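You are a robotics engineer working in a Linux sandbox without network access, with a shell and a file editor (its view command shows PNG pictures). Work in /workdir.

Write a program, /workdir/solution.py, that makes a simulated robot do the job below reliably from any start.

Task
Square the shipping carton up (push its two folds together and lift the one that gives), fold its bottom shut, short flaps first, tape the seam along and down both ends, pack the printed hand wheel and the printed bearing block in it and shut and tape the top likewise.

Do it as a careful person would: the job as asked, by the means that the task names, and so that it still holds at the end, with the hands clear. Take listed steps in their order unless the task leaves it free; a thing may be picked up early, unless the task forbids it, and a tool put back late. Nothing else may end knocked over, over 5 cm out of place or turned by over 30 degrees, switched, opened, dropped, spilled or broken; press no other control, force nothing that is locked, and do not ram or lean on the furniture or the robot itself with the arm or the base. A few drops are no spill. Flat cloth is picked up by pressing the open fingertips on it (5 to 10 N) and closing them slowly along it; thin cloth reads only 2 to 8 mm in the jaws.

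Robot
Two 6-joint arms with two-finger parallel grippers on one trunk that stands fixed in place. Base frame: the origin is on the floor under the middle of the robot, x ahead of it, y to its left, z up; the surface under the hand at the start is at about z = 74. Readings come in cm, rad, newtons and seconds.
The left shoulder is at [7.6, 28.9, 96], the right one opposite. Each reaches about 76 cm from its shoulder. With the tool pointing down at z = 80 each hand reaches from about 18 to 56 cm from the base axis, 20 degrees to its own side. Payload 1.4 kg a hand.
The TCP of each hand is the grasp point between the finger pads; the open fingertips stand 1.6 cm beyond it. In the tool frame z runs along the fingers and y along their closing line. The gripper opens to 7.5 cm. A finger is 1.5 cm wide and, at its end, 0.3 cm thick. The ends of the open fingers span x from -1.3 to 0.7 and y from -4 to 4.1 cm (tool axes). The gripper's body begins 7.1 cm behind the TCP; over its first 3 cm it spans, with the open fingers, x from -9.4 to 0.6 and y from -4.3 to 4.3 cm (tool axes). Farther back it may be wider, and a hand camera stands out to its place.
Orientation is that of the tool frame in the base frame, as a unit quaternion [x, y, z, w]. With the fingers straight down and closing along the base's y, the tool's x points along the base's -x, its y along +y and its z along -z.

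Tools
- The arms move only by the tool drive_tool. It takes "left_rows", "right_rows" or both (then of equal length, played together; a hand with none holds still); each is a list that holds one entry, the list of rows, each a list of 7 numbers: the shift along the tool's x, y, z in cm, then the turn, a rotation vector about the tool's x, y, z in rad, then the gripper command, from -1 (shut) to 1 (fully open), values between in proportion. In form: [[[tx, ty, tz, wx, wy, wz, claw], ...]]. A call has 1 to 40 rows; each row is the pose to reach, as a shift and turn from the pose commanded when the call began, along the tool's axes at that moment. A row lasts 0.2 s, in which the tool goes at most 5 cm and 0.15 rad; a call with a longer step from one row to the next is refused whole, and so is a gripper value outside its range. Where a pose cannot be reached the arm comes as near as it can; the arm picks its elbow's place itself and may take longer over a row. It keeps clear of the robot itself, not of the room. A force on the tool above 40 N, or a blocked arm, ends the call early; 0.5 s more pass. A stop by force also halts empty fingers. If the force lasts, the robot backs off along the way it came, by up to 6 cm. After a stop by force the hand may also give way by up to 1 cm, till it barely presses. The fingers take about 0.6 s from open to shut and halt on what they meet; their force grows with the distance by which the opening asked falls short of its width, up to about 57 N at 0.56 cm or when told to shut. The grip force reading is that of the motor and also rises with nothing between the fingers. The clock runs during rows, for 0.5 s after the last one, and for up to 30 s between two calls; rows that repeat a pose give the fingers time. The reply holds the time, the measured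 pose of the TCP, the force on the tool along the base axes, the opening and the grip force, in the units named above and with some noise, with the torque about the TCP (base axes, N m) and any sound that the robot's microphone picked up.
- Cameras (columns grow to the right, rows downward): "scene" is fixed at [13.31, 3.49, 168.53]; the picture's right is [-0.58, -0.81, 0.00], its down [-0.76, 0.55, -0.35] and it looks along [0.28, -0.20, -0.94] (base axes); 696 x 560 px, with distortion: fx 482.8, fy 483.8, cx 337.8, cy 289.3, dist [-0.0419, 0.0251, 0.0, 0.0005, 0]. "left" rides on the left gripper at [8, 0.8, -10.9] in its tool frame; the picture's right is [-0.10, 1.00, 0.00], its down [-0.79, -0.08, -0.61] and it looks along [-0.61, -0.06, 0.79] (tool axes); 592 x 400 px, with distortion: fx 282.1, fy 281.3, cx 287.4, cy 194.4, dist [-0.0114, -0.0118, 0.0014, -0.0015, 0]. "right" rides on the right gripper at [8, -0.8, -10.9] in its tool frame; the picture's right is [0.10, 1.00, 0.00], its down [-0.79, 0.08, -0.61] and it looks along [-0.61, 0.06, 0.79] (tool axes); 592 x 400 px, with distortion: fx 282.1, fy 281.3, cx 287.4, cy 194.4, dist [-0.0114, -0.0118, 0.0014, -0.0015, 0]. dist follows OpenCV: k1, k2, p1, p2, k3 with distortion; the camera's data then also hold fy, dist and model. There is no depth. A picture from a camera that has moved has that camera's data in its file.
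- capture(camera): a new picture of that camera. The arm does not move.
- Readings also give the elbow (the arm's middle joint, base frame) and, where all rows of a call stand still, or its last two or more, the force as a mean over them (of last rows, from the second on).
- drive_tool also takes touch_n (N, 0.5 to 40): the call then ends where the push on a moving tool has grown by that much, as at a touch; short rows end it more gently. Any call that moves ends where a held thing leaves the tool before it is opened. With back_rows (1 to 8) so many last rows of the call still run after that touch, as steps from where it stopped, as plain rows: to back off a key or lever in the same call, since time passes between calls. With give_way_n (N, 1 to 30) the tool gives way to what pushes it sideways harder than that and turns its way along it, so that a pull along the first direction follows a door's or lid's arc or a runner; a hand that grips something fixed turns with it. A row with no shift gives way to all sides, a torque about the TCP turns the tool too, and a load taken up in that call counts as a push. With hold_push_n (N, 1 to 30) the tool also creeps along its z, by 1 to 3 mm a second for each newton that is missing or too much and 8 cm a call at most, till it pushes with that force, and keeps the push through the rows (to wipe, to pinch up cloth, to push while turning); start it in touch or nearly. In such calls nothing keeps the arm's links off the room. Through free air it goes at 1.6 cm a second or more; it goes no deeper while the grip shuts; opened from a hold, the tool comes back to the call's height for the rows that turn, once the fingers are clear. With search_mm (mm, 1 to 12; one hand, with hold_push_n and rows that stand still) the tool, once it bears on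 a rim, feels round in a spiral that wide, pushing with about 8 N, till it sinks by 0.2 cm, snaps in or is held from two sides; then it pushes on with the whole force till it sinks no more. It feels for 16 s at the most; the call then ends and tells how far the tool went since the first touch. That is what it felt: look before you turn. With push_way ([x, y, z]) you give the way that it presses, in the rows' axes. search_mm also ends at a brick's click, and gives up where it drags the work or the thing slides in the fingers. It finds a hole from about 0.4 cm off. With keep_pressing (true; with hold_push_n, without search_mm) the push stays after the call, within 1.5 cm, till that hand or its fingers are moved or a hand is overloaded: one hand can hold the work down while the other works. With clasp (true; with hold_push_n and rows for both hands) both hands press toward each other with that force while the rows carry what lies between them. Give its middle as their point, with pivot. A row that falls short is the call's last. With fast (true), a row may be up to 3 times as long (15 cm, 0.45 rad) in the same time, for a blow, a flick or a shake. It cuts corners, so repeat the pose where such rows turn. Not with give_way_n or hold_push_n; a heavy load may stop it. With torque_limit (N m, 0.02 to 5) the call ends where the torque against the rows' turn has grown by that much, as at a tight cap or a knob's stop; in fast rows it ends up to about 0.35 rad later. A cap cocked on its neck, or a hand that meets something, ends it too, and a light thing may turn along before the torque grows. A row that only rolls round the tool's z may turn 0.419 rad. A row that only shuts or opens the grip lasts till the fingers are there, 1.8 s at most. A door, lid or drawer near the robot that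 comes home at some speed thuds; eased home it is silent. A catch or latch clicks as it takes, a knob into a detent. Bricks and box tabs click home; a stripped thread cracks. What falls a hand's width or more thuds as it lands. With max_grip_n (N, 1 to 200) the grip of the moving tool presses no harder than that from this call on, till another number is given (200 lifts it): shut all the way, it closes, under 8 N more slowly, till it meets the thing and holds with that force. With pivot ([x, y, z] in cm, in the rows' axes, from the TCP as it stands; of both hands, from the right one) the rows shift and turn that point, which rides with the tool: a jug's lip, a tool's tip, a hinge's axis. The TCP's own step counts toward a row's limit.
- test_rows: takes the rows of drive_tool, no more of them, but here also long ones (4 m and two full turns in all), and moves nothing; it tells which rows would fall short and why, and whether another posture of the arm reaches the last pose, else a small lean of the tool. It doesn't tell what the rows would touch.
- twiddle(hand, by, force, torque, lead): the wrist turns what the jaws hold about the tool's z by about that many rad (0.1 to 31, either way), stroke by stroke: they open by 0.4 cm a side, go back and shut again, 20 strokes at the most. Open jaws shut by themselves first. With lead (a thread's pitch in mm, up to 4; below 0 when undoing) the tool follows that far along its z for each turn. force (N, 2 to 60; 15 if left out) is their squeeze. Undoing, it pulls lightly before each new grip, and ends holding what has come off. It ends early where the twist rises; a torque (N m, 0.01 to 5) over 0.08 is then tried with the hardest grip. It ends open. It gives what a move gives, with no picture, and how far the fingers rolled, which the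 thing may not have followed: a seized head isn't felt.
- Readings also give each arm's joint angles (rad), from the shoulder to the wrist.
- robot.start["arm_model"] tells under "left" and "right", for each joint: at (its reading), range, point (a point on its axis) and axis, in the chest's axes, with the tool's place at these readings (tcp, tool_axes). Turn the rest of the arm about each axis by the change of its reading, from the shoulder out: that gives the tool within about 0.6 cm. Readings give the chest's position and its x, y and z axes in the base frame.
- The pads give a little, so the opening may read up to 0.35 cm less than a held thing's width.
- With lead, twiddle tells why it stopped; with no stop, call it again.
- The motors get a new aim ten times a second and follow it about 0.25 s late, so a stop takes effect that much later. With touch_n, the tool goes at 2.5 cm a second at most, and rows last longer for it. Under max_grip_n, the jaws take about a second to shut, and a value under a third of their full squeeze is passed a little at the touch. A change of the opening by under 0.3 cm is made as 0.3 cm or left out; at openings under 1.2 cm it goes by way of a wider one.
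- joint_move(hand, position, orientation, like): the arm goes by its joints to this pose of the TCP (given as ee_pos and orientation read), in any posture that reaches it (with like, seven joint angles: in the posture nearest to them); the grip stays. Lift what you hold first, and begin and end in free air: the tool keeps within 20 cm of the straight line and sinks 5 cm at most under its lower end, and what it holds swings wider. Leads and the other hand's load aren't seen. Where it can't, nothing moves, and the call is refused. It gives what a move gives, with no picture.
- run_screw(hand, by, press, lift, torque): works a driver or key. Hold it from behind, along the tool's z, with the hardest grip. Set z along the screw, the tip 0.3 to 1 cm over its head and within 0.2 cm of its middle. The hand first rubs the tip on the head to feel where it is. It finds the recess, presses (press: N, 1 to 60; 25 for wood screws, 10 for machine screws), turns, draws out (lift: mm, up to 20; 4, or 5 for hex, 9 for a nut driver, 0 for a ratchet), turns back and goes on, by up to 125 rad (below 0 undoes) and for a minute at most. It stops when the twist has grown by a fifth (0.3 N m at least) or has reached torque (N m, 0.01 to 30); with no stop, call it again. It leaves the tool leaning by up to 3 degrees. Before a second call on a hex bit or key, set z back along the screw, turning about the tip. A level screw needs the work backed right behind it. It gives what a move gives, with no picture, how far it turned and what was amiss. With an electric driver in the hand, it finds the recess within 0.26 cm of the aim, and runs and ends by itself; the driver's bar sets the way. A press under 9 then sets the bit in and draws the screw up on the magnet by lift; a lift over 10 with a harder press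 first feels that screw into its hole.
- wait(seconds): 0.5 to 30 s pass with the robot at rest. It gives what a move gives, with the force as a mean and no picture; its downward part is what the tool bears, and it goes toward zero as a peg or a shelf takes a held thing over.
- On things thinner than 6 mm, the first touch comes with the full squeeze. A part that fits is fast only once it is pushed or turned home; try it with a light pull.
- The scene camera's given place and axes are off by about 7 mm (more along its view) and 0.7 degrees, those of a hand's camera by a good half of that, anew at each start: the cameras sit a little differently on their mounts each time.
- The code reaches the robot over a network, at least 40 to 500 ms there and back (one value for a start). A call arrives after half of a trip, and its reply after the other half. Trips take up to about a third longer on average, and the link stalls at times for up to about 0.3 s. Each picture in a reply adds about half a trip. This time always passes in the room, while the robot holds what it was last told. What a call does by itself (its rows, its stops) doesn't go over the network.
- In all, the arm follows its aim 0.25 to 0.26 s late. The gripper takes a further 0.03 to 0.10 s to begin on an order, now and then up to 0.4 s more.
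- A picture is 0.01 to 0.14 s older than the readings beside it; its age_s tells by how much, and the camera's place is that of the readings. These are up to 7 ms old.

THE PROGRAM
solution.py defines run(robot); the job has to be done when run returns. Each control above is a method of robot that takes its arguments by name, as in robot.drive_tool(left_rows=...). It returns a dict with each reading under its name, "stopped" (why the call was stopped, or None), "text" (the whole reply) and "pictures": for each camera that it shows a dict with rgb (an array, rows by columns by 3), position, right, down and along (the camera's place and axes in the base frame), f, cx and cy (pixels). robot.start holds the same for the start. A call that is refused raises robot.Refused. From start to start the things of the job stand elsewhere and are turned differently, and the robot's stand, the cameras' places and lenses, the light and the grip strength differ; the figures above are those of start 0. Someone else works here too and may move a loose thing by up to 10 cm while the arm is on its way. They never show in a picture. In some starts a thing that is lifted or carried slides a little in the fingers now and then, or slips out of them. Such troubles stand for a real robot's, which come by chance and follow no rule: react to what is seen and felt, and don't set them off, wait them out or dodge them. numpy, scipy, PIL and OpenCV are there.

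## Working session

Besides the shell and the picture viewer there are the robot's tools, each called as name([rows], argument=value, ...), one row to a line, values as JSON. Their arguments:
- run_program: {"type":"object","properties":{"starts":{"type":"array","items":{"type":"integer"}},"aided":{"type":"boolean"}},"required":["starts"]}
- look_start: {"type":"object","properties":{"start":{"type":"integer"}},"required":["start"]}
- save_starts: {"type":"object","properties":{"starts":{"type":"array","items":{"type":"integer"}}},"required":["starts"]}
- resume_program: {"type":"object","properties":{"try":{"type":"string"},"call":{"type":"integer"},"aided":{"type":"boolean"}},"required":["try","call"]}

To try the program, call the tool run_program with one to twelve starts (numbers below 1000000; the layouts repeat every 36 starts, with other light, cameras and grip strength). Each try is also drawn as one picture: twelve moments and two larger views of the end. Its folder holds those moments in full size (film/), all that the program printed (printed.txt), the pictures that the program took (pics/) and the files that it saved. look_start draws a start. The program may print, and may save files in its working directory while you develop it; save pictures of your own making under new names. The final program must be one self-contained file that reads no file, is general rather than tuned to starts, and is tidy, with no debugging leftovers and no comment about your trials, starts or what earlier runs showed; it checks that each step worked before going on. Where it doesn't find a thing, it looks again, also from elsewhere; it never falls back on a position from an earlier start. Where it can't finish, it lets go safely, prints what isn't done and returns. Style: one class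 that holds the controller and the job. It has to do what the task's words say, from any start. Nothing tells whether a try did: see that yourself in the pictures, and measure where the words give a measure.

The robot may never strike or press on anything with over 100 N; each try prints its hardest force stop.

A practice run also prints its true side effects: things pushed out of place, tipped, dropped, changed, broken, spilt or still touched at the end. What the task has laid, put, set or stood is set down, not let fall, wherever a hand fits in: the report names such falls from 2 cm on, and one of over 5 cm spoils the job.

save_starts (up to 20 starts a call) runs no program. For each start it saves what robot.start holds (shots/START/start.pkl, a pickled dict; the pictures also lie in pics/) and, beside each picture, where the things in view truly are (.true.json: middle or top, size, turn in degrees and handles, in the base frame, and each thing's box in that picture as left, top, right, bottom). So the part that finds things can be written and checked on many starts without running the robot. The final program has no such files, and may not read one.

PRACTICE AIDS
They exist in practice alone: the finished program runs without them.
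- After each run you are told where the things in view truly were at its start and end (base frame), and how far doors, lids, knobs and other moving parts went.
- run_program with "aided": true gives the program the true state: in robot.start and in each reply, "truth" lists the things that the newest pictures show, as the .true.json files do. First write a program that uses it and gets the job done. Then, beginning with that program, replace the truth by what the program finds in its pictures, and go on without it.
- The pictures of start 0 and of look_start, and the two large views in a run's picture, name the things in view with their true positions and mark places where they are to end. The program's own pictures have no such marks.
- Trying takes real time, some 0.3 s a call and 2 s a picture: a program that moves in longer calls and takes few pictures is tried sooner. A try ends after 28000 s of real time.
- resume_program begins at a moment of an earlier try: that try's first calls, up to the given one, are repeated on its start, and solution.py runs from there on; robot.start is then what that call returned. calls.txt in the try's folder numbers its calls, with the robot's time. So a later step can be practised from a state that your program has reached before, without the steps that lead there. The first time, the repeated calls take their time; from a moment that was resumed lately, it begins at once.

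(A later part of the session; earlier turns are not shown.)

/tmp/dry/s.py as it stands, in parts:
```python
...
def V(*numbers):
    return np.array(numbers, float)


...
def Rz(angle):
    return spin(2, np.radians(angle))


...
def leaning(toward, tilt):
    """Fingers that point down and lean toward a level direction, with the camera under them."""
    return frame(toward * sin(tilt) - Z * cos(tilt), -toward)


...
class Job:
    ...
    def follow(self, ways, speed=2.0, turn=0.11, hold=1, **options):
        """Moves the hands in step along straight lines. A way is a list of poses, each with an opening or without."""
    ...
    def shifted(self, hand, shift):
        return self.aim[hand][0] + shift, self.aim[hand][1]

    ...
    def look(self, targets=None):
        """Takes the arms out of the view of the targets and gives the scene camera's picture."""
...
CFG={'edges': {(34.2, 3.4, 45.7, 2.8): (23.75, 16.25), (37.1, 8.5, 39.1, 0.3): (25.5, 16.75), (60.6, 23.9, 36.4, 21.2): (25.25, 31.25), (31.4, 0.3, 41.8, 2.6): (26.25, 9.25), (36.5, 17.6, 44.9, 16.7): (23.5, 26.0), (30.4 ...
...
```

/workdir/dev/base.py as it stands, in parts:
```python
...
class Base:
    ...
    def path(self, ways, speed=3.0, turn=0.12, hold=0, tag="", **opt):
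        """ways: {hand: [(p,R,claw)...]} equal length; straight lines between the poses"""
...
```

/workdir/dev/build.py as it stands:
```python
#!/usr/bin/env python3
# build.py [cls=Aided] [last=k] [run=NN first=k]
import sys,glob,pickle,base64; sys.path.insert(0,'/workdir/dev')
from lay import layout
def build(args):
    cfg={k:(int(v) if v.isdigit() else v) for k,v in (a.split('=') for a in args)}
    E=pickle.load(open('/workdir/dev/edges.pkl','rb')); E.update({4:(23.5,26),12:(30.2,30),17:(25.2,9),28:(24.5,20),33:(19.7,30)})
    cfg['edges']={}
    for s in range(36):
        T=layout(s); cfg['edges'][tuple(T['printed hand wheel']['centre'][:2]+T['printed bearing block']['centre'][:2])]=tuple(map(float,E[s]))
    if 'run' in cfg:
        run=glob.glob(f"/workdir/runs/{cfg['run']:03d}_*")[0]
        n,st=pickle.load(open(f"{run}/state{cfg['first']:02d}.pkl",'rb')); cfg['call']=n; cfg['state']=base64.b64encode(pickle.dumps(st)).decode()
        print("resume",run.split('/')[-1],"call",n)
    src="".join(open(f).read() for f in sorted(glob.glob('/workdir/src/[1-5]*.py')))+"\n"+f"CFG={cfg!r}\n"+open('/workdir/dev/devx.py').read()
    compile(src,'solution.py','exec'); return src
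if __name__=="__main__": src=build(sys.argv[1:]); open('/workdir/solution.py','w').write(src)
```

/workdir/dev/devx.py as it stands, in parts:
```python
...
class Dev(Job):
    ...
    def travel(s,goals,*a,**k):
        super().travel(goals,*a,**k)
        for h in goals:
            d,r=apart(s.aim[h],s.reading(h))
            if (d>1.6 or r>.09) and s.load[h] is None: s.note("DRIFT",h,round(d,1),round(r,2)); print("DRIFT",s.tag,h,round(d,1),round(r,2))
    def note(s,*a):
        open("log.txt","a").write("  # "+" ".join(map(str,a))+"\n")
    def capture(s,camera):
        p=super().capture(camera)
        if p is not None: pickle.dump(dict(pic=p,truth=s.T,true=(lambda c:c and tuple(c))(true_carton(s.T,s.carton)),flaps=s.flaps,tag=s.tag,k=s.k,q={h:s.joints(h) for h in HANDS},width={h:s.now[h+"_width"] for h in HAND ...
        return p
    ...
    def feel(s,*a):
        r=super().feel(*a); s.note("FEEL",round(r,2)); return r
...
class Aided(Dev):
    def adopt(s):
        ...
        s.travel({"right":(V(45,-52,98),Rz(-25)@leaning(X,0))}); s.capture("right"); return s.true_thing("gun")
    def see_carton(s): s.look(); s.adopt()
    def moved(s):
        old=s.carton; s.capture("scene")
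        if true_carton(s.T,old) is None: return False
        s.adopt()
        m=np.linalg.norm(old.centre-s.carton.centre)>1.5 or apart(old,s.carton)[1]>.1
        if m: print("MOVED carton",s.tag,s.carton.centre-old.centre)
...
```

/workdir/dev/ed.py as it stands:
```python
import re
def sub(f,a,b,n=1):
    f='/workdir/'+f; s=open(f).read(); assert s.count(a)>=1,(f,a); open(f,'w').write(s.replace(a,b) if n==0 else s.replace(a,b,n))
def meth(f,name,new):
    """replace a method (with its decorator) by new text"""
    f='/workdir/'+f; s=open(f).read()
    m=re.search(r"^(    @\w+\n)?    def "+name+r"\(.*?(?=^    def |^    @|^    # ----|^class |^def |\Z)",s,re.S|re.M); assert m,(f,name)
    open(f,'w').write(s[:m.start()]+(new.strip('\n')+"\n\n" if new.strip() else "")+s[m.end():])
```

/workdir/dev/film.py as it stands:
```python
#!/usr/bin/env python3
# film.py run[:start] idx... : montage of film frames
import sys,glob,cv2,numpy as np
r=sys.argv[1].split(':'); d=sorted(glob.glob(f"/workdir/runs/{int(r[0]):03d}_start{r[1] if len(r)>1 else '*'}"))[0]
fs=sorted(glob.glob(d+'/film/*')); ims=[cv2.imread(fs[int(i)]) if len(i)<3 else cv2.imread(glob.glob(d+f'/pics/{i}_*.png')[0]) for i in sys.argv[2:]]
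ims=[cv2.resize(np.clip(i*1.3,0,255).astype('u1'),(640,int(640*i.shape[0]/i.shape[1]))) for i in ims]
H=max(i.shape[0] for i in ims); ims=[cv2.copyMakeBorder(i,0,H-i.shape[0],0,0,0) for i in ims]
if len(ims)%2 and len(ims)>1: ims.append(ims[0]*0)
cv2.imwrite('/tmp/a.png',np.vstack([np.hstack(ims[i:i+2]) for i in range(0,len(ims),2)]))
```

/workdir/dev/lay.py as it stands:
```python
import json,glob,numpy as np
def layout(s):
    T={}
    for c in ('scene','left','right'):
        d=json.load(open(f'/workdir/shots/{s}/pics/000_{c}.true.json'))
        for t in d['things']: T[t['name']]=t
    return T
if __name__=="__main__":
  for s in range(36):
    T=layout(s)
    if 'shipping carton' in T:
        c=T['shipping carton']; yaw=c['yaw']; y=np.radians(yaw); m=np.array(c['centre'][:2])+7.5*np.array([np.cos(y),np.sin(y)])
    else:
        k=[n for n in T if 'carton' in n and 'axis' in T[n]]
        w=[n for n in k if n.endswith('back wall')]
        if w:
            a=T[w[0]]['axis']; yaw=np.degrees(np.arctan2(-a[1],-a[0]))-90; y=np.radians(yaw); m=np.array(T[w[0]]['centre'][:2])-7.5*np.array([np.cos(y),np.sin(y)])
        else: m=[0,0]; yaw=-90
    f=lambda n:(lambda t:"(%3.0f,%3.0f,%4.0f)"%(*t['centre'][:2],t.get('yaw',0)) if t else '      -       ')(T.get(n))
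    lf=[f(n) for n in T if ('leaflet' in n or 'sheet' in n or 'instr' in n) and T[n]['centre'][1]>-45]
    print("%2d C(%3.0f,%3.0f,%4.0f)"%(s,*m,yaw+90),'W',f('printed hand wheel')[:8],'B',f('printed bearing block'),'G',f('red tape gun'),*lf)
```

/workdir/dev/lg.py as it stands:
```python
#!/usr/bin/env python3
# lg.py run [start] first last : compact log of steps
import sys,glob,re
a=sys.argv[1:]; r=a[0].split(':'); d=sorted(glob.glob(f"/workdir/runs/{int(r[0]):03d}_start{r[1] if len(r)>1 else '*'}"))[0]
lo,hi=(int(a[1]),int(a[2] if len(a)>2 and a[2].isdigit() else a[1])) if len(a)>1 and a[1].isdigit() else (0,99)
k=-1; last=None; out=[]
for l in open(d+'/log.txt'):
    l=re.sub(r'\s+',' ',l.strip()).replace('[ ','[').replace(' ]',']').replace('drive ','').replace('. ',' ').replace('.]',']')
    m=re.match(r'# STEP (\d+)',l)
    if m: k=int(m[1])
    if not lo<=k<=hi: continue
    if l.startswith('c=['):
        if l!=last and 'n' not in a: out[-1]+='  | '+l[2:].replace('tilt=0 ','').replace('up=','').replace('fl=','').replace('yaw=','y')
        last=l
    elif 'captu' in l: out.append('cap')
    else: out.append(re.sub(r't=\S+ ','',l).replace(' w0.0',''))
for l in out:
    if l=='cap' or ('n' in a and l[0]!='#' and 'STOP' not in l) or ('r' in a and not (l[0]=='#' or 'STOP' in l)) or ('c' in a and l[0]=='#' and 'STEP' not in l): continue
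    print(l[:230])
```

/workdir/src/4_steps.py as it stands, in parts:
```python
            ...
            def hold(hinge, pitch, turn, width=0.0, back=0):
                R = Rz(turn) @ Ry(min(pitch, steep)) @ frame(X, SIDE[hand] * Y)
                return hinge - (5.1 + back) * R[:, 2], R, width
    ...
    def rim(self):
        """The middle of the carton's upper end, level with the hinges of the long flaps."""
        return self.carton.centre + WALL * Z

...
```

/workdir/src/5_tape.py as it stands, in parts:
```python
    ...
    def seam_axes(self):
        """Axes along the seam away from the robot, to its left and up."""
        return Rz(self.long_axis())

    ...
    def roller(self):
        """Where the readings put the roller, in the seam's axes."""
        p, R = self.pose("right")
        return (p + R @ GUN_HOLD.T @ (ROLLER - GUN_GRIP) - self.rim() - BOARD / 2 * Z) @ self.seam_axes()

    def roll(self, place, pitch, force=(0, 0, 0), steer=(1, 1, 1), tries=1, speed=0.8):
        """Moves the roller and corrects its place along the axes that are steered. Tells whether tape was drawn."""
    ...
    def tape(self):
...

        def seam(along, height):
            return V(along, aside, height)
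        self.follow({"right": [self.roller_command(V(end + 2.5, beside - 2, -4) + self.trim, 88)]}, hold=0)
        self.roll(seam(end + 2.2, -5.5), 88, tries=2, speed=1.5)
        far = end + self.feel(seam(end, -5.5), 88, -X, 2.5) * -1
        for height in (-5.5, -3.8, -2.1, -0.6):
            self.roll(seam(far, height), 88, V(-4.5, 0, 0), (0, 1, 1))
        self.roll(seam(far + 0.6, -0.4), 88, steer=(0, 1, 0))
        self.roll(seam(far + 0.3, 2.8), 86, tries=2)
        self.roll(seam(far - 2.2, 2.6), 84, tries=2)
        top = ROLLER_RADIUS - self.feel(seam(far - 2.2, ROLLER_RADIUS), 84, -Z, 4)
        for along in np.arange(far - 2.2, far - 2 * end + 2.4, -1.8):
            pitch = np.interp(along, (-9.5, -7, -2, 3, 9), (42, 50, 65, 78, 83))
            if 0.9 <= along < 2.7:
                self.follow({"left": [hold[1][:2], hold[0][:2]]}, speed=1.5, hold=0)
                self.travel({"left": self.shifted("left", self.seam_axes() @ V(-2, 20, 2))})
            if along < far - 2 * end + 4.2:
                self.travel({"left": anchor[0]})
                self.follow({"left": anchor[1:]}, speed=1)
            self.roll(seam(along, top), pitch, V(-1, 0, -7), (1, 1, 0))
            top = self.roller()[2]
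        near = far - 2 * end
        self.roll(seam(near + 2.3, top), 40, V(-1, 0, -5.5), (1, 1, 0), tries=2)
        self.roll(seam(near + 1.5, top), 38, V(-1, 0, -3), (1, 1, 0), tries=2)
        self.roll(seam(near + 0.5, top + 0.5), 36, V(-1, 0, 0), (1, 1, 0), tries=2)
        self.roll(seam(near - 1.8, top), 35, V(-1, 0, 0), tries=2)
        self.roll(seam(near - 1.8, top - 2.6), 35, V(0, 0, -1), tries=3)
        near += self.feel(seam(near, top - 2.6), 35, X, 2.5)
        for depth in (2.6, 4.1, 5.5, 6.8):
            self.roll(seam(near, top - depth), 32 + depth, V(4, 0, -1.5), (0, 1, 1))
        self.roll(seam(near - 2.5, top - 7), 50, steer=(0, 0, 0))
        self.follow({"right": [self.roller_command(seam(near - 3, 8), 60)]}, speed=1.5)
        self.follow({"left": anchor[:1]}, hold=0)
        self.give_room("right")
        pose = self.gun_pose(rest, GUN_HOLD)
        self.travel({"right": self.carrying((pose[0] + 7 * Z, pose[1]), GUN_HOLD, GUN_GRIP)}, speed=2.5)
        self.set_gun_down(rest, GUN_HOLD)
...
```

resume_program(try="058_start27", call=98, aided=true)

```text
start 27: the program ran to its end; ended at 396 s after 49 calls; force stops 0; side effects: post carton back bottom is still touched; tape gun is still touched; picture: runs/060_start27/film.png
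truly, at the start (base frame, cm): shipping carton middle [43.2, -5.5, 74.2], turned -90.0 degrees; printed hand wheel middle [33.0, 9.2, 75.5], turned 38.0 degrees; shipping carton inside top [39.0, -5.5, 81.8], turned -90.0 degrees; printed bearing block middle [57.3, 16.7, 75.7], turned 49.0 degrees; shipping carton back bottom flap middle [34.6, -20.5, 75.1], turned to 0.0 degrees (shut 90.0, open 0.0); shipping carton front bottom flap middle [34.6, -5.5, 74.2], turned to 0.0 degrees (shut 90.0, open 0.0); shipping carton left bottom flap middle [35.0, -2.5, 74.8], turned to 0.0 degrees (shut 90.0, open 0.0); shipping carton back wall middle [43.2, -20.5, 75.1], turned to 178.0 degrees (shut 90.0, open 0.0); shipping carton left wall middle [43.2, -2.5, 74.8], turned to 2.0 degrees (shut 90.0, open 0.0); shipping carton back top flap middle [51.8, -20.5, 75.1], turned to 0.0 degrees (shut 90.0, open 0.0); shipping carton front top flap middle [51.8, -5.5, 74.2], turned to 0.0 degrees (shut 90.0, open 0.0); shipping carton left top flap middle [51.4, -2.5, 74.8], turned to 0.0 degrees (shut 90.0, open 0.0); red tape gun middle [46.6, -44.1, 76.9], turned 10.0 degrees
truly, at the end (base frame, cm): shipping carton middle [41.4, -3.8, 86.4], turned 159.0 degrees; printed hand wheel middle [33.2, 12.2, 75.5], turned 5.0 degrees; printed bearing block middle [57.3, 16.7, 75.7], turned 49.0 degrees; shipping carton right bottom flap middle [32.6, -8.4, 90.5], turned to 94.1 degrees (shut 90.0, open 0.0); shipping carton front bottom flap middle [40.0, -7.4, 91.2], turned to 90.4 degrees (shut 90.0, open 0.0); shipping carton back bottom flap middle [37.8, -14.8, 91.2], turned to 90.4 degrees (shut 90.0, open 0.0); red tape gun middle [43.5, -11.9, 107.5], turned -38.0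 degrees; shipping carton right wall middle [29.0, -7.2, 86.4], turned to 92.4 degrees (shut 90.0, open 0.0); shipping carton back wall middle [36.5, -18.4, 86.4], turned to 87.6 degrees (shut 90.0, open 0.0); shipping carton left bottom flap middle [45.3, -13.8, 90.5], turned to 94.2 degrees (shut 90.0, open 0.0); shipping carton right top flap middle [29.0, -7.2, 78.2], turned to 0.2 degrees (shut 90.0, open 0.0); shipping carton front top flap middle [41.4, -3.8, 77.8], turned to -0.1 degrees (shut 90.0, open 0.0); carton leaflet middle [76.6, -15.0, 87.3], turned -90.0 degrees
truly, parts that move: shipping carton back bottom flap turns from 90 (shut) to 0 (open) degrees: 0 at the start, -3.7 to 90.6 on the way, 90.4 at the end; shipping carton front bottom flap turns from 90 (shut) to 0 (open) degrees: 0 at the start, -3.6 to 90.4 on the way, 90.4 at the end; shipping carton left bottom flap turns from 90 (shut) to 0 (open) degrees: 0 at the start, 0 to 151.4 on the way, 94.2 at the end; shipping carton back wall turns from 90 (shut) to 0 (open) degrees: 178 at the start, 49.4 to 178 on the way, 87.6 at the end; shipping carton left wall turns from 90 (shut) to 0 (open) degrees: 2 at the start, 2 to 130.6 on the way, 87.4 at the end; shipping carton back top flap turns from 90 (shut) to 0 (open) degrees: 0 at the start, 0 to 2.6 on the way, 1.3 at the end; shipping carton front top flap turns from 90 (shut) to 0 (open) degrees: 0 at the start, -1.3 to 1.4 on the way, -0.1 at the end; shipping carton left top flap turns from 90 (shut) to 0 (open) degrees: 0 at the start, -1.4 to 0 on the way, -1.3 at the end
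[145] drive t=395.5 l8 [35.3 -8.6 92.6] F[ 0.1 -2.9  5.7] w4.98 
  # TEXT left hand out of reach, approached as far as the arm can: row 2 (row 2: the arm would meet the other arm; short by 1.2 cm and 0.035 rad)
[146] drive t=396.3 l7 [35.3 -8.6 92.7] F[ 0.8 -3.8  5.9] w4.98 
  # TEXT left hand out of reach, approached as far as the arm can: row 1 (row 1: the arm would meet the other arm; short by 3.3 cm and 0.0 rad)
FAIL 10 tape call 146: Trouble('a pose was out of reach') @ tape:1060 > travel:1165 > travel:403 > play:1162 > play:293
```

```bash
cd /workdir; python3 dev/lg.py 60 r | head -70
```

```text
# STEP 8 fold long
# SEEN c=[39.9 -10.6 86.4] up=-t yaw=-20 tilsh=87 fl=94 -1 94 -1|- 1 0 1 WANT c=[39.9 -10.6 86.6] up=-t yaw=-20 tilsh=87 fl=90 0|0 0
# SEEN c=[39.8 -11.2 86.4] up=-t yaw=-21 tilsh=87 fl=93 53 94 53|- 0 0 - WANT c=[39.9 -10.6 86.6] up=-t yaw=-20 tilsh=87 fl=90 53|0 0
# STEP 9 ready gun
# STEP 10 tape
# SEEN c=[39.8 -11.2 86.4] up=-t yaw=-21 tilsh=87 fl=93 53 94 53|- 0 0 - WANT c=[39.8 -11.2 86.6] up=-t yaw=-21 tilsh=87 fl=90 53|0 0
# ROLL [7.5 -10.8 -3] 86 [0 2.5 0] read [7.6 -10.5 -2.6] true~ [7.9 -10.5 -1.9] trim [-0.1 0 -0.3]
# FEEL 0.23
# ROLL [7.5 -13.3 -3] 86 [0 0 0] read [7.4 -13 -3] true~ [7.8 -12.8 -2.2] trim [0 0 -0.3]
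# ROLL [14.3 0.2 -5.5] 88 [0 0 0] read [14.3 0.4 -5.6] true~ [14.6 0.4 -5.4] trim [-0.3 -0.4 -0.2]
# ROLL [12.1 0.2 -5.5] 88 [-2.5 -0 -0] read [13 0.1 -5.4] true~ [12.9 -0.1 -5.5] trim [-0.3 -0.3 -0.2]
# FEEL -0.97
# ROLL [13 0.2 -5.5] 88 [-4.5 0 0] read [13.5 0.1 -5.5] true~ [13.1 -0.1 -5.5] trim [-0.3 -0.3 -0.2]
# ROLL [13 0.2 -3.8] 88 [-4.5 0 0] read [13.5 0.1 -4.2] true~ [13.1 -0.1 -4.2] trim [-0.3 -0.1 0] RIP
# ROLL [13 0.2 -2.1] 88 [-4.5 0 0] read [13.5 0.2 -2.2] true~ [13.1 0 -2.2] trim [-0.3 -0.1 0.1] RIP
# ROLL [13 0.2 -0.6] 88 [-4.5 0 0] read [13.3 0.2 -0.3] true~ [13 -0.1 -0.3] trim [-0.3 -0.1 -0.1]
# ROLL [13.6 0.2 -0.4] 88 [0 0 0] read [13.6 0.4 -0.3] true~ [14 0.3 0] trim [-0.3 -0.3 -0.1]
# ROLL [13.3 0.2 2.8] 86 [0 0 0] read [13.4 0.4 2.7] true~ [13.8 0.3 2.9] trim [-0.3 -0.4 -0.1]
# ROLL [10.8 0.2 2.6] 84 [0 0 0] read [10.7 0.1 2.7] true~ [11.1 -0 2.9] trim [-0.3 -0.3 -0.2]
# ROLL [10.8 0.2 1.2] 84 [-0 -0 -4] read [11.6 -0.7 0.4] true~ [11.7 -0.7 0.6] trim [-0.8 0.3 -0.2]
# ROLL [10.8 0.2 -0.3] 84 [-0 -0 -4] read [12.6 0 -0.8] true~ [12.6 -0.1 -0.9] trim [-2 0.5 -0.2]
# FEEL 2.05
# ROLL [10.8 0.2 -0.8] 83 [-1 0 -7] read [13.5 -0.4 -1.6] true~ [13.1 -0.6 -1.9] trim [-3 0.9 -0.2]
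# ROLL [9 0.2 -1.6] 83 [-1 0 -7] read [13.7 -0.1 -1.4] true~ [13.2 -0.2 -2] trim [-3 1.2 -0.2]
# ROLL [7.2 0.2 -1.4] 82 [-1 0 -7] read [13.6 -0 -0.5] true~ [13 -0.1 -1.4] trim [-3 1.3 -0.2]
# ROLL [5.4 0.2 -0.5] 80 [-1 0 -7] read [12.1 0.8 1.6] true~ [12 0.7 0.7] trim [-3 1 -0.2]
# ROLL [3.6 0.2 1.6] 79 [-1 0 -7] read [2.4 1.3 1.7] true~ [2.9 1.1 1.2] trim [-2.2 0.2 -0.2] RIP
# TEXT left hand out of reach, approached as far as the arm can: row 2 (row 2: the arm would meet the other arm; short by 1.2 cm and 0.035 rad)  | [38.9 -11.1 86.4] -t y-21 sh=92 94 90 94 90|- -0 0 -
# TEXT left hand out of reach, approached as far as the arm can: row 1 (row 1: the arm would meet the other arm; short by 3.3 cm and 0.0 rad)
```

```bash
cd /workdir; python3 - <<'E'
import sys,re,pickle,numpy as np; sys.path.insert(0,'dev')
from ed import *
s=open('src/5_tape.py').read()
a=s.index("        self.roll(seam(far + 0.6, -0.4)"); b=s.index("        self.roll(seam(near + 1.5, top), 38")
s=s[:a]+'''        far, laid = far - 0.6, 0
        near = far - 2 * end

        def land():
            self.roll(seam(far + 1.2, -0.4), 88, steer=(0, 1, 0))
            self.roll(seam(far + 0.6, 2.8), 86, tries=2)
            self.roll(seam(far - 4.4, 2.6), 83, tries=2)
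            self.roll(seam(far - 4.4, 1), 83, steer=(1, 1, 0))
            self.roll(seam(far - 4.4, 1), 83, V(0, 0, -3.5), (1, 1, 0))
            return self.roller()[2]

        def press(along, top):
            pitch = np.interp(along, (-9.5, -7, -2, 3, 9), (42, 50, 65, 78, 83))
            return self.roll(seam(along, top), pitch, V(0, 0, -7), (1, 1, 0))
        top = land()
        for inside in (4.4, 3.7, 3, 2.4, 1.8):
            laid += press(far - inside, top)
            if self.roller()[2] < top - 0.9:
                self.roll(seam(far + 1.2, -1), 86, steer=(0, 0, 0))
                self.trim[0] = 0
                top = land()
                break
        for along in np.arange(far - 4.4, near + 2, -0.9):
            if far - 5.7 < along < far - 4.8:
                self.follow({"left": [hold[1][:2], hold[0][:2]]}, speed=1.5, hold=0)
                self.travel({"left": self.shifted("left", self.seam_axes() @ V(-2, 20, 2))})
            if near + 4 < along <= near + 4.9:
                self.travel({"left": anchor[0]})
                self.follow({"left": anchor[1:]}, speed=1)
            laid += press(along, top)
            top = self.roller()[2]
        self.note("LAID", laid)
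'''+s[b:]
open('src/5_tape.py','w').write(s)
E
python3 dev/build.py run=60 first=10 last=10
```

```text
resume 060_start27 call 113
```

resume_program(try="060_start27", call=113, aided=true)

```text
start 27: the program ran to its end; ended at 446 s after 67 calls; force stops 0; side effects: post carton back bottom is still touched; tape gun is still touched; picture: runs/061_start27/film.png
truly, at the start (base frame, cm): shipping carton middle [43.2, -5.5, 74.2], turned -90.0 degrees; printed hand wheel middle [33.0, 9.2, 75.5], turned 38.0 degrees; shipping carton inside top [39.0, -5.5, 81.8], turned -90.0 degrees; printed bearing block middle [57.3, 16.7, 75.7], turned 49.0 degrees; shipping carton back bottom flap middle [34.6, -20.5, 75.1], turned to 0.0 degrees (shut 90.0, open 0.0); shipping carton front bottom flap middle [34.6, -5.5, 74.2], turned to 0.0 degrees (shut 90.0, open 0.0); shipping carton left bottom flap middle [35.0, -2.5, 74.8], turned to 0.0 degrees (shut 90.0, open 0.0); shipping carton back wall middle [43.2, -20.5, 75.1], turned to 178.0 degrees (shut 90.0, open 0.0); shipping carton left wall middle [43.2, -2.5, 74.8], turned to 2.0 degrees (shut 90.0, open 0.0); shipping carton back top flap middle [51.8, -20.5, 75.1], turned to 0.0 degrees (shut 90.0, open 0.0); shipping carton front top flap middle [51.8, -5.5, 74.2], turned to 0.0 degrees (shut 90.0, open 0.0); shipping carton left top flap middle [51.4, -2.5, 74.8], turned to 0.0 degrees (shut 90.0, open 0.0); red tape gun middle [46.6, -44.1, 76.9], turned 10.0 degrees
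truly, at the end (base frame, cm): shipping carton middle [43.6, -4.3, 86.4], turned 157.0 degrees; printed hand wheel middle [33.2, 12.2, 75.5], turned 5.0 degrees; shipping carton inside top [40.7, -11.4, 90.6], turned 157.0 degrees; printed bearing block middle [57.3, 16.7, 75.7], turned 49.0 degrees; shipping carton left bottom flap middle [47.0, -14.0, 90.6], turned to 93.5 degrees (shut 90.0, open 0.0); shipping carton front bottom flap middle [42.2, -7.8, 91.2], turned to 90.5 degrees (shut 90.0, open 0.0); shipping carton back bottom flap middle [39.1, -14.9, 91.2], turned to 90.6 degrees (shut 90.0, open 0.0); red tape gun middle [25.5, -5.7, 103.4], turned -26.0 degrees; shipping carton right bottom flap middle [34.3, -8.7, 90.5], turned to 94.1 degrees (shut 90.0, open 0.0); shipping carton back wall middle [37.6, -18.4, 86.4], turned to 90.4 degrees (shut 90.0, open 0.0); shipping carton right wall middle [30.8, -7.3, 86.4], turned to 89.6 degrees (shut 90.0, open 0.0); shipping carton front top flap middle [43.6, -4.3, 77.8], turned to 0.6 degrees (shut 90.0, open 0.0); shipping carton right top flap middle [30.8, -7.2, 78.2], turned to 0.2 degrees (shut 90.0, open 0.0); carton leaflet middle [76.6, -15.0, 87.3], turned -90.0 degrees
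truly, parts that move: shipping carton back bottom flap turns from 90 (shut) to 0 (open) degrees: 0 at the start, -1.3 to 90.6 on the way, 90.6 at the end; shipping carton front bottom flap turns from 90 (shut) to 0 (open) degrees: 0 at the start, -1.4 to 90.6 on the way, 90.5 at the end; shipping carton left bottom flap turns from 90 (shut) to 0 (open) degrees: 0 at the start, 0 to 93.6 on the way, 93.5 at the end; shipping carton back wall turns from 90 (shut) to 0 (open) degrees: 178 at the start, 90.4 to 178 on the way, 90.4 at the end; shipping carton left wall turns from 90 (shut) to 0 (open) degrees: 2 at the start, 2 to 87.4 on the way, 87.4 at the end; shipping carton back top flap turns from 90 (shut) to 0 (open) degrees: 0 at the start, 0 to 1.3 on the way, 1.3 at the end; shipping carton front top flap turns from 90 (shut) to 0 (open) degrees: 0 at the start, -0.4 to 0.7 on the way, 0.6 at the end; shipping carton left top flap turns from 90 (shut) to 0 (open) degrees: 0 at the start, -1.3 to 0 on the way, -1.3 at the end
FAIL 10 tape call 179: Trouble('the gun does not meet the carton') @ tape:1088 > feel:1201 > feel:1012
```

```bash
cd /workdir; python3 dev/lg.py 61 r | sed 's/# ROLL //; s/ trim.*\] */ /' | head -90
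```

```text
# STEP 10 tape
# SEEN c=[39.8 -11.2 86.4] up=-t yaw=-21 tilsh=87 fl=93 53 94 53|- 0 0 - WANT c=[39.8 -11.2 86.6] up=-t yaw=-21 tilsh=87 fl=90 53|0 0
[7.5 -10.8 -3] 86 [0 2.5 0] read [7.6 -10.3 -2.6] true~ [7.9 -10.4 -1.9] 
# FEEL 0.42
[7.5 -13.3 -3] 86 [0 0 0] read [7.4 -12.8 -2.9] true~ [7.7 -12.7 -2.2] 
[14.3 0.4 -5.5] 88 [0 0 0] read [14.6 0.6 -5.5] true~ [14.8 0.5 -5.4] 
[12.1 0.4 -5.5] 88 [-2.5 -0 -0] read [13 0.6 -5.6] true~ [12.9 0.3 -5.6] 
# FEEL -0.99
[13 0.4 -5.5] 88 [-4.5 0 0] read [13.5 0.4 -5.5] true~ [13.1 0.1 -5.6] 
[13 0.4 -3.8] 88 [-4.5 0 0] read [13.4 0.3 -4.2] true~ [13.1 0 -4.2] RIP
[13 0.4 -2.1] 88 [-4.5 0 0] read [13.5 0.5 -2.3] true~ [13 0.2 -2.3] RIP
[13 0.4 -0.6] 88 [-4.5 0 0] read [13.4 0.4 -0.6] true~ [13 0.2 -0.6] 
[13.6 0.4 -0.4] 88 [0 0 0] read [13.6 0.4 -0.2] true~ [13.9 0.4 0.1] 
[13 0.4 2.8] 86 [0 0 0] read [13.2 0.6 2.9] true~ [13.5 0.4 3.1] 
[8 0.4 2.6] 83 [0 0 0] read [8 0.4 2.7] true~ [8.4 0.2 2.8] 
[8 0.4 1] 83 [0 0 0] read [8.6 0.8 1.7] true~ [8.9 0.5 1.8] 
[8 0.4 1] 83 [0 0 -3.5] read [8 0.2 1.1] true~ [8.2 0.1 1.1] 
[8 0.4 1.1] 82 [0 0 -7] read [7.9 0.3 1.2] true~ [8.1 -0.1 1.1] RIP
[8.7 0.4 1.1] 83 [0 0 -7] read [8 0.3 1.1] true~ [8.2 0 1.1] 
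[9.4 0.4 1.1] 83 [0 0 -7] read [8.1 0.3 1] true~ [8.3 0.1 1.1] 
[10 0.4 1.1] 83 [0 0 -7] read [9 0.5 1] true~ [9.2 0.3 1] RIP
[10.6 0.4 1.1] 83 [0 0 -7] read [10 0.3 1] true~ [10.3 0.1 1.1] 
[8 0.4 1.1] 82 [0 0 -7] read [10.1 0.6 1.2] true~ [10.2 0.2 1] 
[7.1 0.4 1.2] 81 [0 0 -7] read [8.8 0.5 1.3] true~ [9 0.1 1.1] RIP
[6.2 0.4 1.3] 81 [0 0 -7] read [6.6 0.3 1.3] true~ [6.8 -0.2 1.1] RIP
[5.3 0.4 1.3] 80 [0 0 -7] read [5.5 0.4 1.4] true~ [5.7 -0.1 1] RIP
[4.4 0.4 1.4] 79 [0 0 -7] read [4.3 0.4 1.4] true~ [4.4 -0.1 1.1] 
[3.5 0.4 1.4] 78 [0 0 -7] read [3.5 0.5 1.4] true~ [3.6 -0.1 1.1] RIP
[2.6 0.4 1.4] 77 [0 0 -7] read [2.5 0.4 1.5] true~ [2.6 -0.1 1.1] 
[1.7 0.4 1.5] 75 [0 0 -7] read [1.9 0.4 1.6] true~ [1.9 -0.2 1.1] RIP
[0.8 0.4 1.6] 72 [0 0 -7] read [0.3 0.5 1.8] true~ [0.4 -0.1 1.2] RIP
[-0.1 0.4 1.8] 70 [0 0 -7] read [-0.2 0.5 1.8] true~ [-0.1 -0.2 1.2] 
[-1 0.4 1.8] 68 [0 0 -7] read [-0.7 0.4 2] true~ [-0.6 -0.2 1.2] 
[-1.9 0.4 2] 65 [0 0 -7] read [-1.8 0.3 2.1] true~ [-1.8 -0.4 1.3] 
[-2.8 0.4 2.1] 63 [0 0 -7] read [-2.7 0.4 2.2] true~ [-2.5 -0.4 1.3] 
[-3.7 0.4 2.2] 60 [0 0 -7] read [-3.7 0.3 2.3] true~ [-3.6 -0.4 1.3] 
[-4.6 0.4 2.3] 57 [0 0 -7] read [-4.5 0.2 2.3] true~ [-4.3 -0.4 1.2] 
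[-5.5 0.4 2.3] 55 [0 0 -7] read [-5.3 0.3 2.4] true~ [-5.1 -0.5 1.2] 
[-6.4 0.4 2.4] 52 [0 0 -7] read [-6.4 0.3 2.4] true~ [-6.1 -0.4 1.2] 
[-7.3 0.4 2.4] 49 [0 0 -7] read [-7.1 0.2 2.3] true~ [-6.9 -0.4 1.2] 
[-8.2 0.4 2.3] 46 [0 0 -7] read [-8.2 0.3 2.2] true~ [-7.8 -0.3 1.1] 
[-9.1 0.4 2.2] 43 [0 0 -7] read [-8.8 0.3 2.1] true~ [-8.5 -0.2 1] 
# LAID 8
[-10.2 0.4 2.1] 38 [-1 0 -3] read [-12.3 2.2 1] true~ [-11.9 1.8 0.3] RIP
[-11.2 0.4 2.6] 36 [-1 0 0] read [-10.7 0.1 2.2] true~ [-10.2 -0.2 1.7] 
[-13.5 0.4 2.1] 35 [-1 0 0] read [-13.5 0.4 1.9] true~ [-13 0.1 1.4] 
[-13.5 0.4 -0.5] 35 [0 0 -1] read [-13.3 0.3 -0.6] true~ [-12.9 0.1 -1] 
[-11.7 0.4 -0.5] 35 [2.5 0 0] read [-10.6 0.7 1.2] true~ [-11.2 -0.1 0.7] RIP
[-10.2 0.4 -0.5] 35 [2.5 0 0] read [-7.5 -0.5 1.5] true~ [-8.2 -1.1 0.8] 
[-8.7 0.4 -0.5] 35 [2.5 0 0] read [-5.2 0.5 1.8] true~ [-6 -0.1 0.9] RIP
```

```bash
cd /workdir; ls runs/061*/film runs/061*/pics; python3 dev/film.py 61 7 9 10 11
```

```text
runs/061_start27/film:
00_267s.png
01_303s.png
02_320s.png
03_339s.png
04_347s.png
05_365s.png
06_365s.png
07_386s.png
08_407s.png
09_429s.png
10_446s.png
11_446s.png

runs/061_start27/pics:
150_right.json
150_right.png
156_scene.json
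156_scene.png
219_scene.json
219_scene.png
```

View /tmp/a.png

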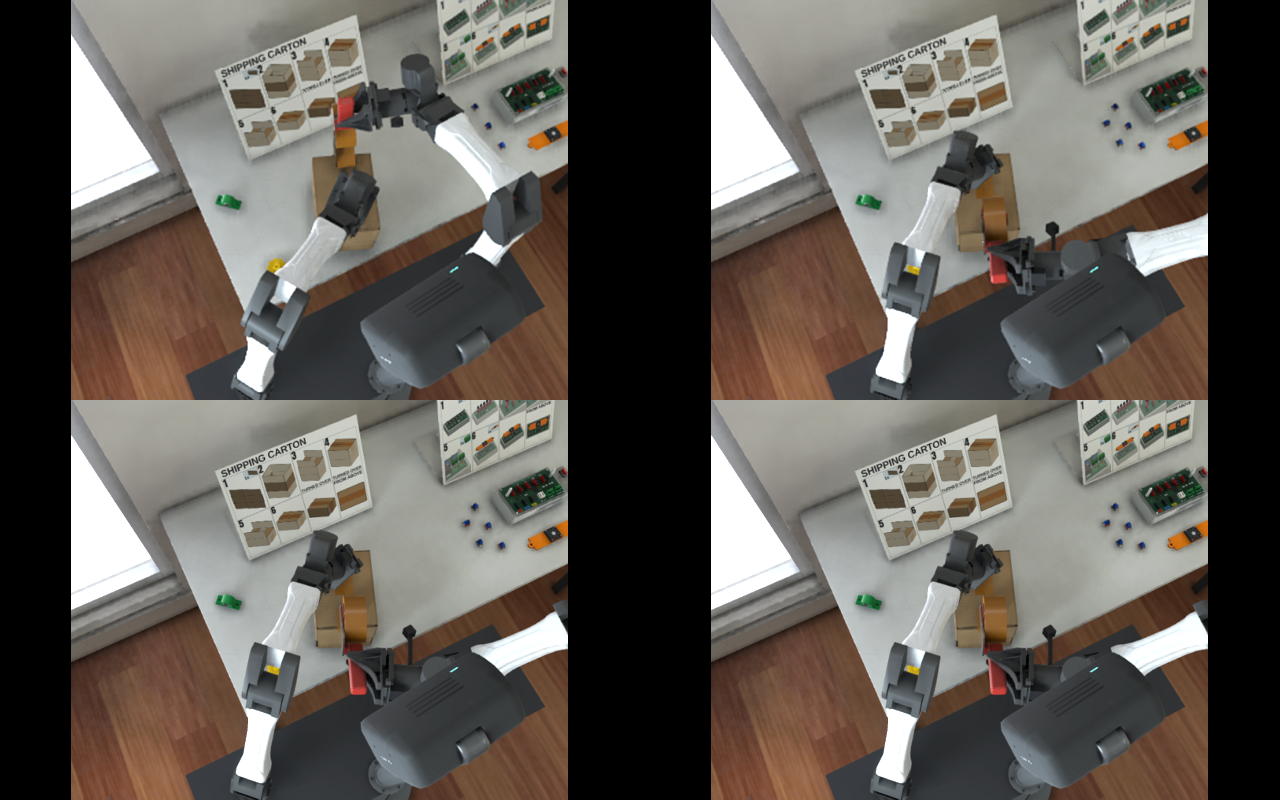

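```bash
cd /workdir; python3 - <<'E'
import sys,re,pickle,numpy as np; sys.path.insert(0,'dev')
from ed import *
sub('src/5_tape.py','''        self.roll(seam(near + 1.5, top), 38, V(-1, 0, -3), (1, 1, 0), tries=2)
        self.roll(seam(near + 0.5, top + 0.5), 36, V(-1, 0, 0), (1, 1, 0), tries=2)
''','''        top -= 0.8
        self.roll(seam(near + 3.2, top), 42, V(0, 0, -3), (1, 1, 0))
        self.roll(seam(near + 2.5, top + 0.3), 40, steer=(1, 1, 0))
        self.roll(seam(near + 0.5, top + 0.5), 36, V(-1, 0, 0), (1, 1, 0), tries=2)
''')
sub('src/5_tape.py','''        self.roll(seam(near - 1.8, top - 2.6), 35, V(0, 0, -1), tries=3)
        near += self.feel(seam(near, top - 2.6), 35, X, 2.5)
        for depth in (2.6, 4.1, 5.5, 6.8):''','''        self.roll(seam(near - 1.8, top - 3.2), 35, V(0, 0, -1), tries=3)
        near += self.feel(seam(near, top - 3.2), 35, X, 2.5)
        for depth in (3.2, 4.3, 5.5, 6.8):''')
sub('dev/devx.py','''    def see_carton(s): s.look(); s.adopt()''','''    def see_carton(s):
        s.look(); s.adopt()
        if s.tag=="tape" and CFG.get("inspect"):
            for k,(dx,dy,dz,yaw,tilt) in enumerate(((0,14,13,-90,25),)):
                s.travel({"left":(s.rim()+V(dx,dy,dz),Rz(yaw)@leaning(X,tilt)@Rz(0))}); s.capture("left")
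            s.look()''')
E
python3 dev/build.py run=60 first=10 last=10
```

```text
resume 060_start27 call 113
```

resume_program(try="060_start27", call=113, aided=true)

```text
start 27: the program ran to its end; ended at 481 s after 79 calls; force stops 0; side effects: none; picture: runs/062_start27/film.png
truly, at the start (base frame, cm): shipping carton middle [43.2, -5.5, 74.2], turned -90.0 degrees; printed hand wheel middle [33.0, 9.2, 75.5], turned 38.0 degrees; shipping carton inside top [39.0, -5.5, 81.8], turned -90.0 degrees; printed bearing block middle [57.3, 16.7, 75.7], turned 49.0 degrees; shipping carton back bottom flap middle [34.6, -20.5, 75.1], turned to 0.0 degrees (shut 90.0, open 0.0); shipping carton front bottom flap middle [34.6, -5.5, 74.2], turned to 0.0 degrees (shut 90.0, open 0.0); shipping carton left bottom flap middle [35.0, -2.5, 74.8], turned to 0.0 degrees (shut 90.0, open 0.0); shipping carton back wall middle [43.2, -20.5, 75.1], turned to 178.0 degrees (shut 90.0, open 0.0); shipping carton left wall middle [43.2, -2.5, 74.8], turned to 2.0 degrees (shut 90.0, open 0.0); shipping carton back top flap middle [51.8, -20.5, 75.1], turned to 0.0 degrees (shut 90.0, open 0.0); shipping carton front top flap middle [51.8, -5.5, 74.2], turned to 0.0 degrees (shut 90.0, open 0.0); shipping carton left top flap middle [51.4, -2.5, 74.8], turned to 0.0 degrees (shut 90.0, open 0.0); red tape gun middle [46.6, -44.1, 76.9], turned 10.0 degrees
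truly, at the end (base frame, cm): shipping carton middle [45.9, -5.9, 86.4], turned 160.0 degrees; printed hand wheel middle [33.2, 12.2, 75.5], turned 5.0 degrees; shipping carton inside top [43.2, -13.1, 90.6], turned 160.0 degrees; printed bearing block middle [57.3, 16.7, 75.7], turned 49.0 degrees; red tape gun middle [39.4, -42.0, 76.9], turned 29.0 degrees; stepper driver middle [41.5, -59.0, 75.1], turned 82.0 degrees; stepper driver middle [37.7, -64.5, 75.1], turned -90.0 degrees; stepper driver middle [48.9, -59.0, 75.1], turned -5.0 degrees; stepper driver middle [45.2, -64.5, 75.1], turned -98.0 degrees; stepper driver middle [52.7, -64.5, 75.1], turned 100.0 degrees; shipping carton back wall middle [40.4, -20.3, 86.4], turned to 90.6 degrees (shut 90.0, open 0.0); shipping carton back bottom flap middle [41.7, -16.7, 91.2], turned to 90.5 degrees (shut 90.0, open 0.0); shipping carton left bottom flap middle [49.6, -15.4, 90.6], turned to 93.1 degrees (shut 90.0, open 0.0); shipping carton left top flap middle [53.2, -16.8, 78.2], turned to -1.3 degrees (shut 90.0, open 0.0); fan mount middle [34.2, -81.0, 74.7], turned -90.0 degrees; shipping carton right bottom flap middle [36.7, -10.7, 90.5], turned to 94.1 degrees (shut 90.0, open 0.0)
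truly, parts that move: shipping carton back bottom flap turns from 90 (shut) to 0 (open) degrees: 0 at the start, 0 to 90.6 on the way, 90.5 at the end; shipping carton front bottom flap turns from 90 (shut) to 0 (open) degrees: 0 at the start, 0 to 90.5 on the way, 90.4 at the end; shipping carton left bottom flap turns from 90 (shut) to 0 (open) degrees: 0 at the start, 0 to 93.3 on the way, 93.1 at the end; shipping carton back wall turns from 90 (shut) to 0 (open) degrees: 178 at the start, 90.6 to 178 on the way, 90.6 at the end; shipping carton left wall turns from 90 (shut) to 0 (open) degrees: 2 at the start, 2 to 2 on the way, 2 at the end; shipping carton back top flap turns from 90 (shut) to 0 (open) degrees: 0 at the start, 0 to 1.3 on the way, 1.3 at the end; shipping carton front top flap turns from 90 (shut) to 0 (open) degrees: 0 at the start, -1.4 to 4.4 on the way, 1.1 at the end; shipping carton left top flap turns from 90 (shut) to 0 (open) degrees: 0 at the start, -1.3 to 0 on the way, -1.3 at the end
DONE 10 calls 192 t 480.8 real 169
```

```bash
cd /workdir; python3 dev/lg.py 62 r | sed 's/# ROLL //; s/ trim.*\] */ /' | tail -42; ls runs/062*/pics
```

```text
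[8 0.4 2.6] 83 [0 0 0] read [7.9 0.5 2.6] true~ [8.4 0.2 2.7] 
[8 0.4 1] 83 [0 0 0] read [8.6 0.7 1.6] true~ [8.8 0.5 1.7] 
[8 0.4 1] 83 [0 0 -3.5] read [7.8 0.1 1.1] true~ [8 -0.2 1.1] RIP
[8 0.4 1.1] 82 [0 0 -7] read [7.8 0.2 1.2] true~ [8 -0.2 1.1] 
[8.7 0.4 1.1] 83 [0 0 -7] read [7.9 0.3 1.1] true~ [8 0 1.1] 
[9.4 0.4 1.1] 83 [0 0 -7] read [8.2 0.4 1.1] true~ [8.5 0.1 1.1] 
[10 0.4 1.1] 83 [0 0 -7] read [9.1 0.3 1] true~ [9.3 0.1 1.1] RIP
[10.6 0.4 1.1] 83 [0 0 -7] read [10.2 0.3 0.9] true~ [10.5 0.1 1.1] 
[8 0.4 1.1] 82 [0 0 -7] read [10.3 0.7 1.2] true~ [10.5 0.2 1.1] 
[7.1 0.4 1.2] 81 [0 0 -7] read [8.3 0.3 1.3] true~ [8.5 -0.2 1.1] RIP
[6.2 0.4 1.3] 81 [0 0 -7] read [6.7 0.3 1.3] true~ [6.8 -0.2 1.1] RIP
[5.3 0.4 1.3] 80 [0 0 -7] read [5.4 0.3 1.4] true~ [5.5 -0.2 1] RIP
[4.4 0.4 1.4] 79 [0 0 -7] read [4.1 0.3 1.5] true~ [4.3 -0.2 1.1] 
[3.5 0.4 1.5] 78 [0 0 -7] read [3.6 0.6 1.5] true~ [3.7 -0.1 1.1] RIP
[2.6 0.4 1.5] 77 [0 0 -7] read [2.6 0.4 1.5] true~ [2.7 -0.2 1.2] 
[1.7 0.4 1.5] 75 [0 0 -7] read [1.6 0.4 1.7] true~ [1.7 -0.3 1.1] RIP
[0.8 0.4 1.7] 72 [0 0 -7] read [0.5 0.4 1.8] true~ [0.7 -0.3 1.2] 
[-0.1 0.4 1.8] 70 [0 0 -7] read [-0.1 0.5 1.9] true~ [0 -0.3 1.2] 
[-1 0.4 1.9] 68 [0 0 -7] read [-1.1 0.2 2] true~ [-1 -0.5 1.2] 
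[-1.9 0.4 2] 65 [0 0 -7] read [-1.8 0.3 2.1] true~ [-1.7 -0.5 1.3] 
[-2.8 0.4 2.1] 63 [0 0 -7] read [-2.8 0.3 2.3] true~ [-2.7 -0.4 1.3] 
[-3.7 0.4 2.3] 60 [0 0 -7] read [-3.7 0.3 2.3] true~ [-3.5 -0.4 1.3] 
[-4.6 0.4 2.3] 57 [0 0 -7] read [-4.5 0.4 2.4] true~ [-4.3 -0.4 1.2] 
[-5.5 0.4 2.4] 55 [0 0 -7] read [-5.6 0.3 2.4] true~ [-5.4 -0.5 1.2] 
[-6.4 0.4 2.4] 52 [0 0 -7] read [-6.5 0.3 2.4] true~ [-6.1 -0.4 1.2] 
[-7.3 0.4 2.4] 49 [0 0 -7] read [-7.1 0.2 2.3] true~ [-6.8 -0.5 1.2] 
[-8.2 0.4 2.3] 46 [0 0 -7] read [-7.9 0.1 2.2] true~ [-7.5 -0.5 1.1] 
[-9.1 0.4 2.2] 43 [0 0 -7] read [-9.2 0.4 2] true~ [-8.7 -0.2 1.1] 
# LAID 6
[-8.5 0.4 1.2] 42 [0 0 -3] read [-8.7 1.2 1.8] true~ [-8.4 0.8 1] RIP SNAP
[-9.2 0.4 1.5] 40 [0 0 0] read [-9.8 0.9 1.7] true~ [-9.3 0.5 1.2] 
[-11.2 0.4 1.7] 36 [-1 0 0] read [-11.4 0.7 1.6] true~ [-11.1 0.4 1.1] 
[-13.5 0.4 1.2] 35 [-1 0 0] read [-13.5 0.5 1] true~ [-12.9 0.1 0.6] 
[-13.5 0.4 -2] 35 [0 0 -1] read [-13.2 1.3 -0.6] true~ [-12.7 0.3 -1.3] RIP
[-11.7 0.4 -2] 35 [2.5 0 0] read [-11.2 0.7 -0.6] true~ [-12.7 0.5 -1.5] 
# FEEL 0.49
[-11.2 0.4 -2] 35 [4 0 -1.5] read [-9.8 -0 -0.6] true~ [-12.7 0.5 -1.6] 
[-11.2 0.4 -3.1] 36 [4 0 -1.5] read [-9.1 0.3 -0.6] true~ [-12.5 0.4 -1.5] 
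[-11.2 0.4 -4.3] 38 [4 0 -1.5] read [-9.4 -2.7 -6.3] true~ [-12.9 -2.4 -6.7] 
[-11.2 0.4 -5.6] 39 [4 0 -1.5] read [-9.3 -1.2 -7.1] true~ [-12.8 -0.9 -7.5] 
[-13.7 0.4 -5.8] 50 [0 0 0] read [-13.6 2.3 -5.8] true~ [-17.1 2.5 -6.3] 
# SEEN c=[43.2 -13.1 86.4] up=-t yaw=-20 tilsh=89 fl=93 - 94 90|-1 - - - WANT c=[39.8 -11.2 86.6] up=-t yaw=-21 tilsh=87 fl=90 90|0 0
151_right.json
151_right.png
157_scene.json
157_scene.png
234_scene.json
234_scene.png
```

```bash
cd /workdir; python3 - <<'E'
import cv2,numpy as np,glob
a=cv2.imread('runs/062_start27/pics/234_scene.png'); print(a.shape)
c=cv2.resize(a[150:380,280:520],None,fx=3,fy=3,interpolation=cv2.INTER_CUBIC)
f=sorted(glob.glob('runs/062_start27/film/*')); print(f)
b=cv2.imread('runs/062_start27/film.png'); print(b.shape)
b=b[-b.shape[0]*2//5:]; b=cv2.resize(b,(int(b.shape[1]*690/b.shape[0]),690))
cv2.imwrite('/tmp/a.png',np.hstack([np.clip(c*1.3,0,255).astype('u1'),b[:,b.shape[1]//2:]]))
E
```

```text
(560, 696, 3)
['runs/062_start27/film/00_324s.png', 'runs/062_start27/film/01_347s.png', 'runs/062_start27/film/02_347s.png', 'runs/062_start27/film/03_365s.png', 'runs/062_start27/film/04_385s.png', 'runs/062_start27/film/05_406s.png', 'runs/062_start27/film/06_406s.png', 'runs/062_start27/film/07_429s.png', 'runs/062_start27/film/08_451s.png', 'runs/062_start27/film/09_478s.png', 'runs/062_start27/film/10_481s.png', 'runs/062_start27/film/11_481s.png']
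(1000, 1280, 3)
```

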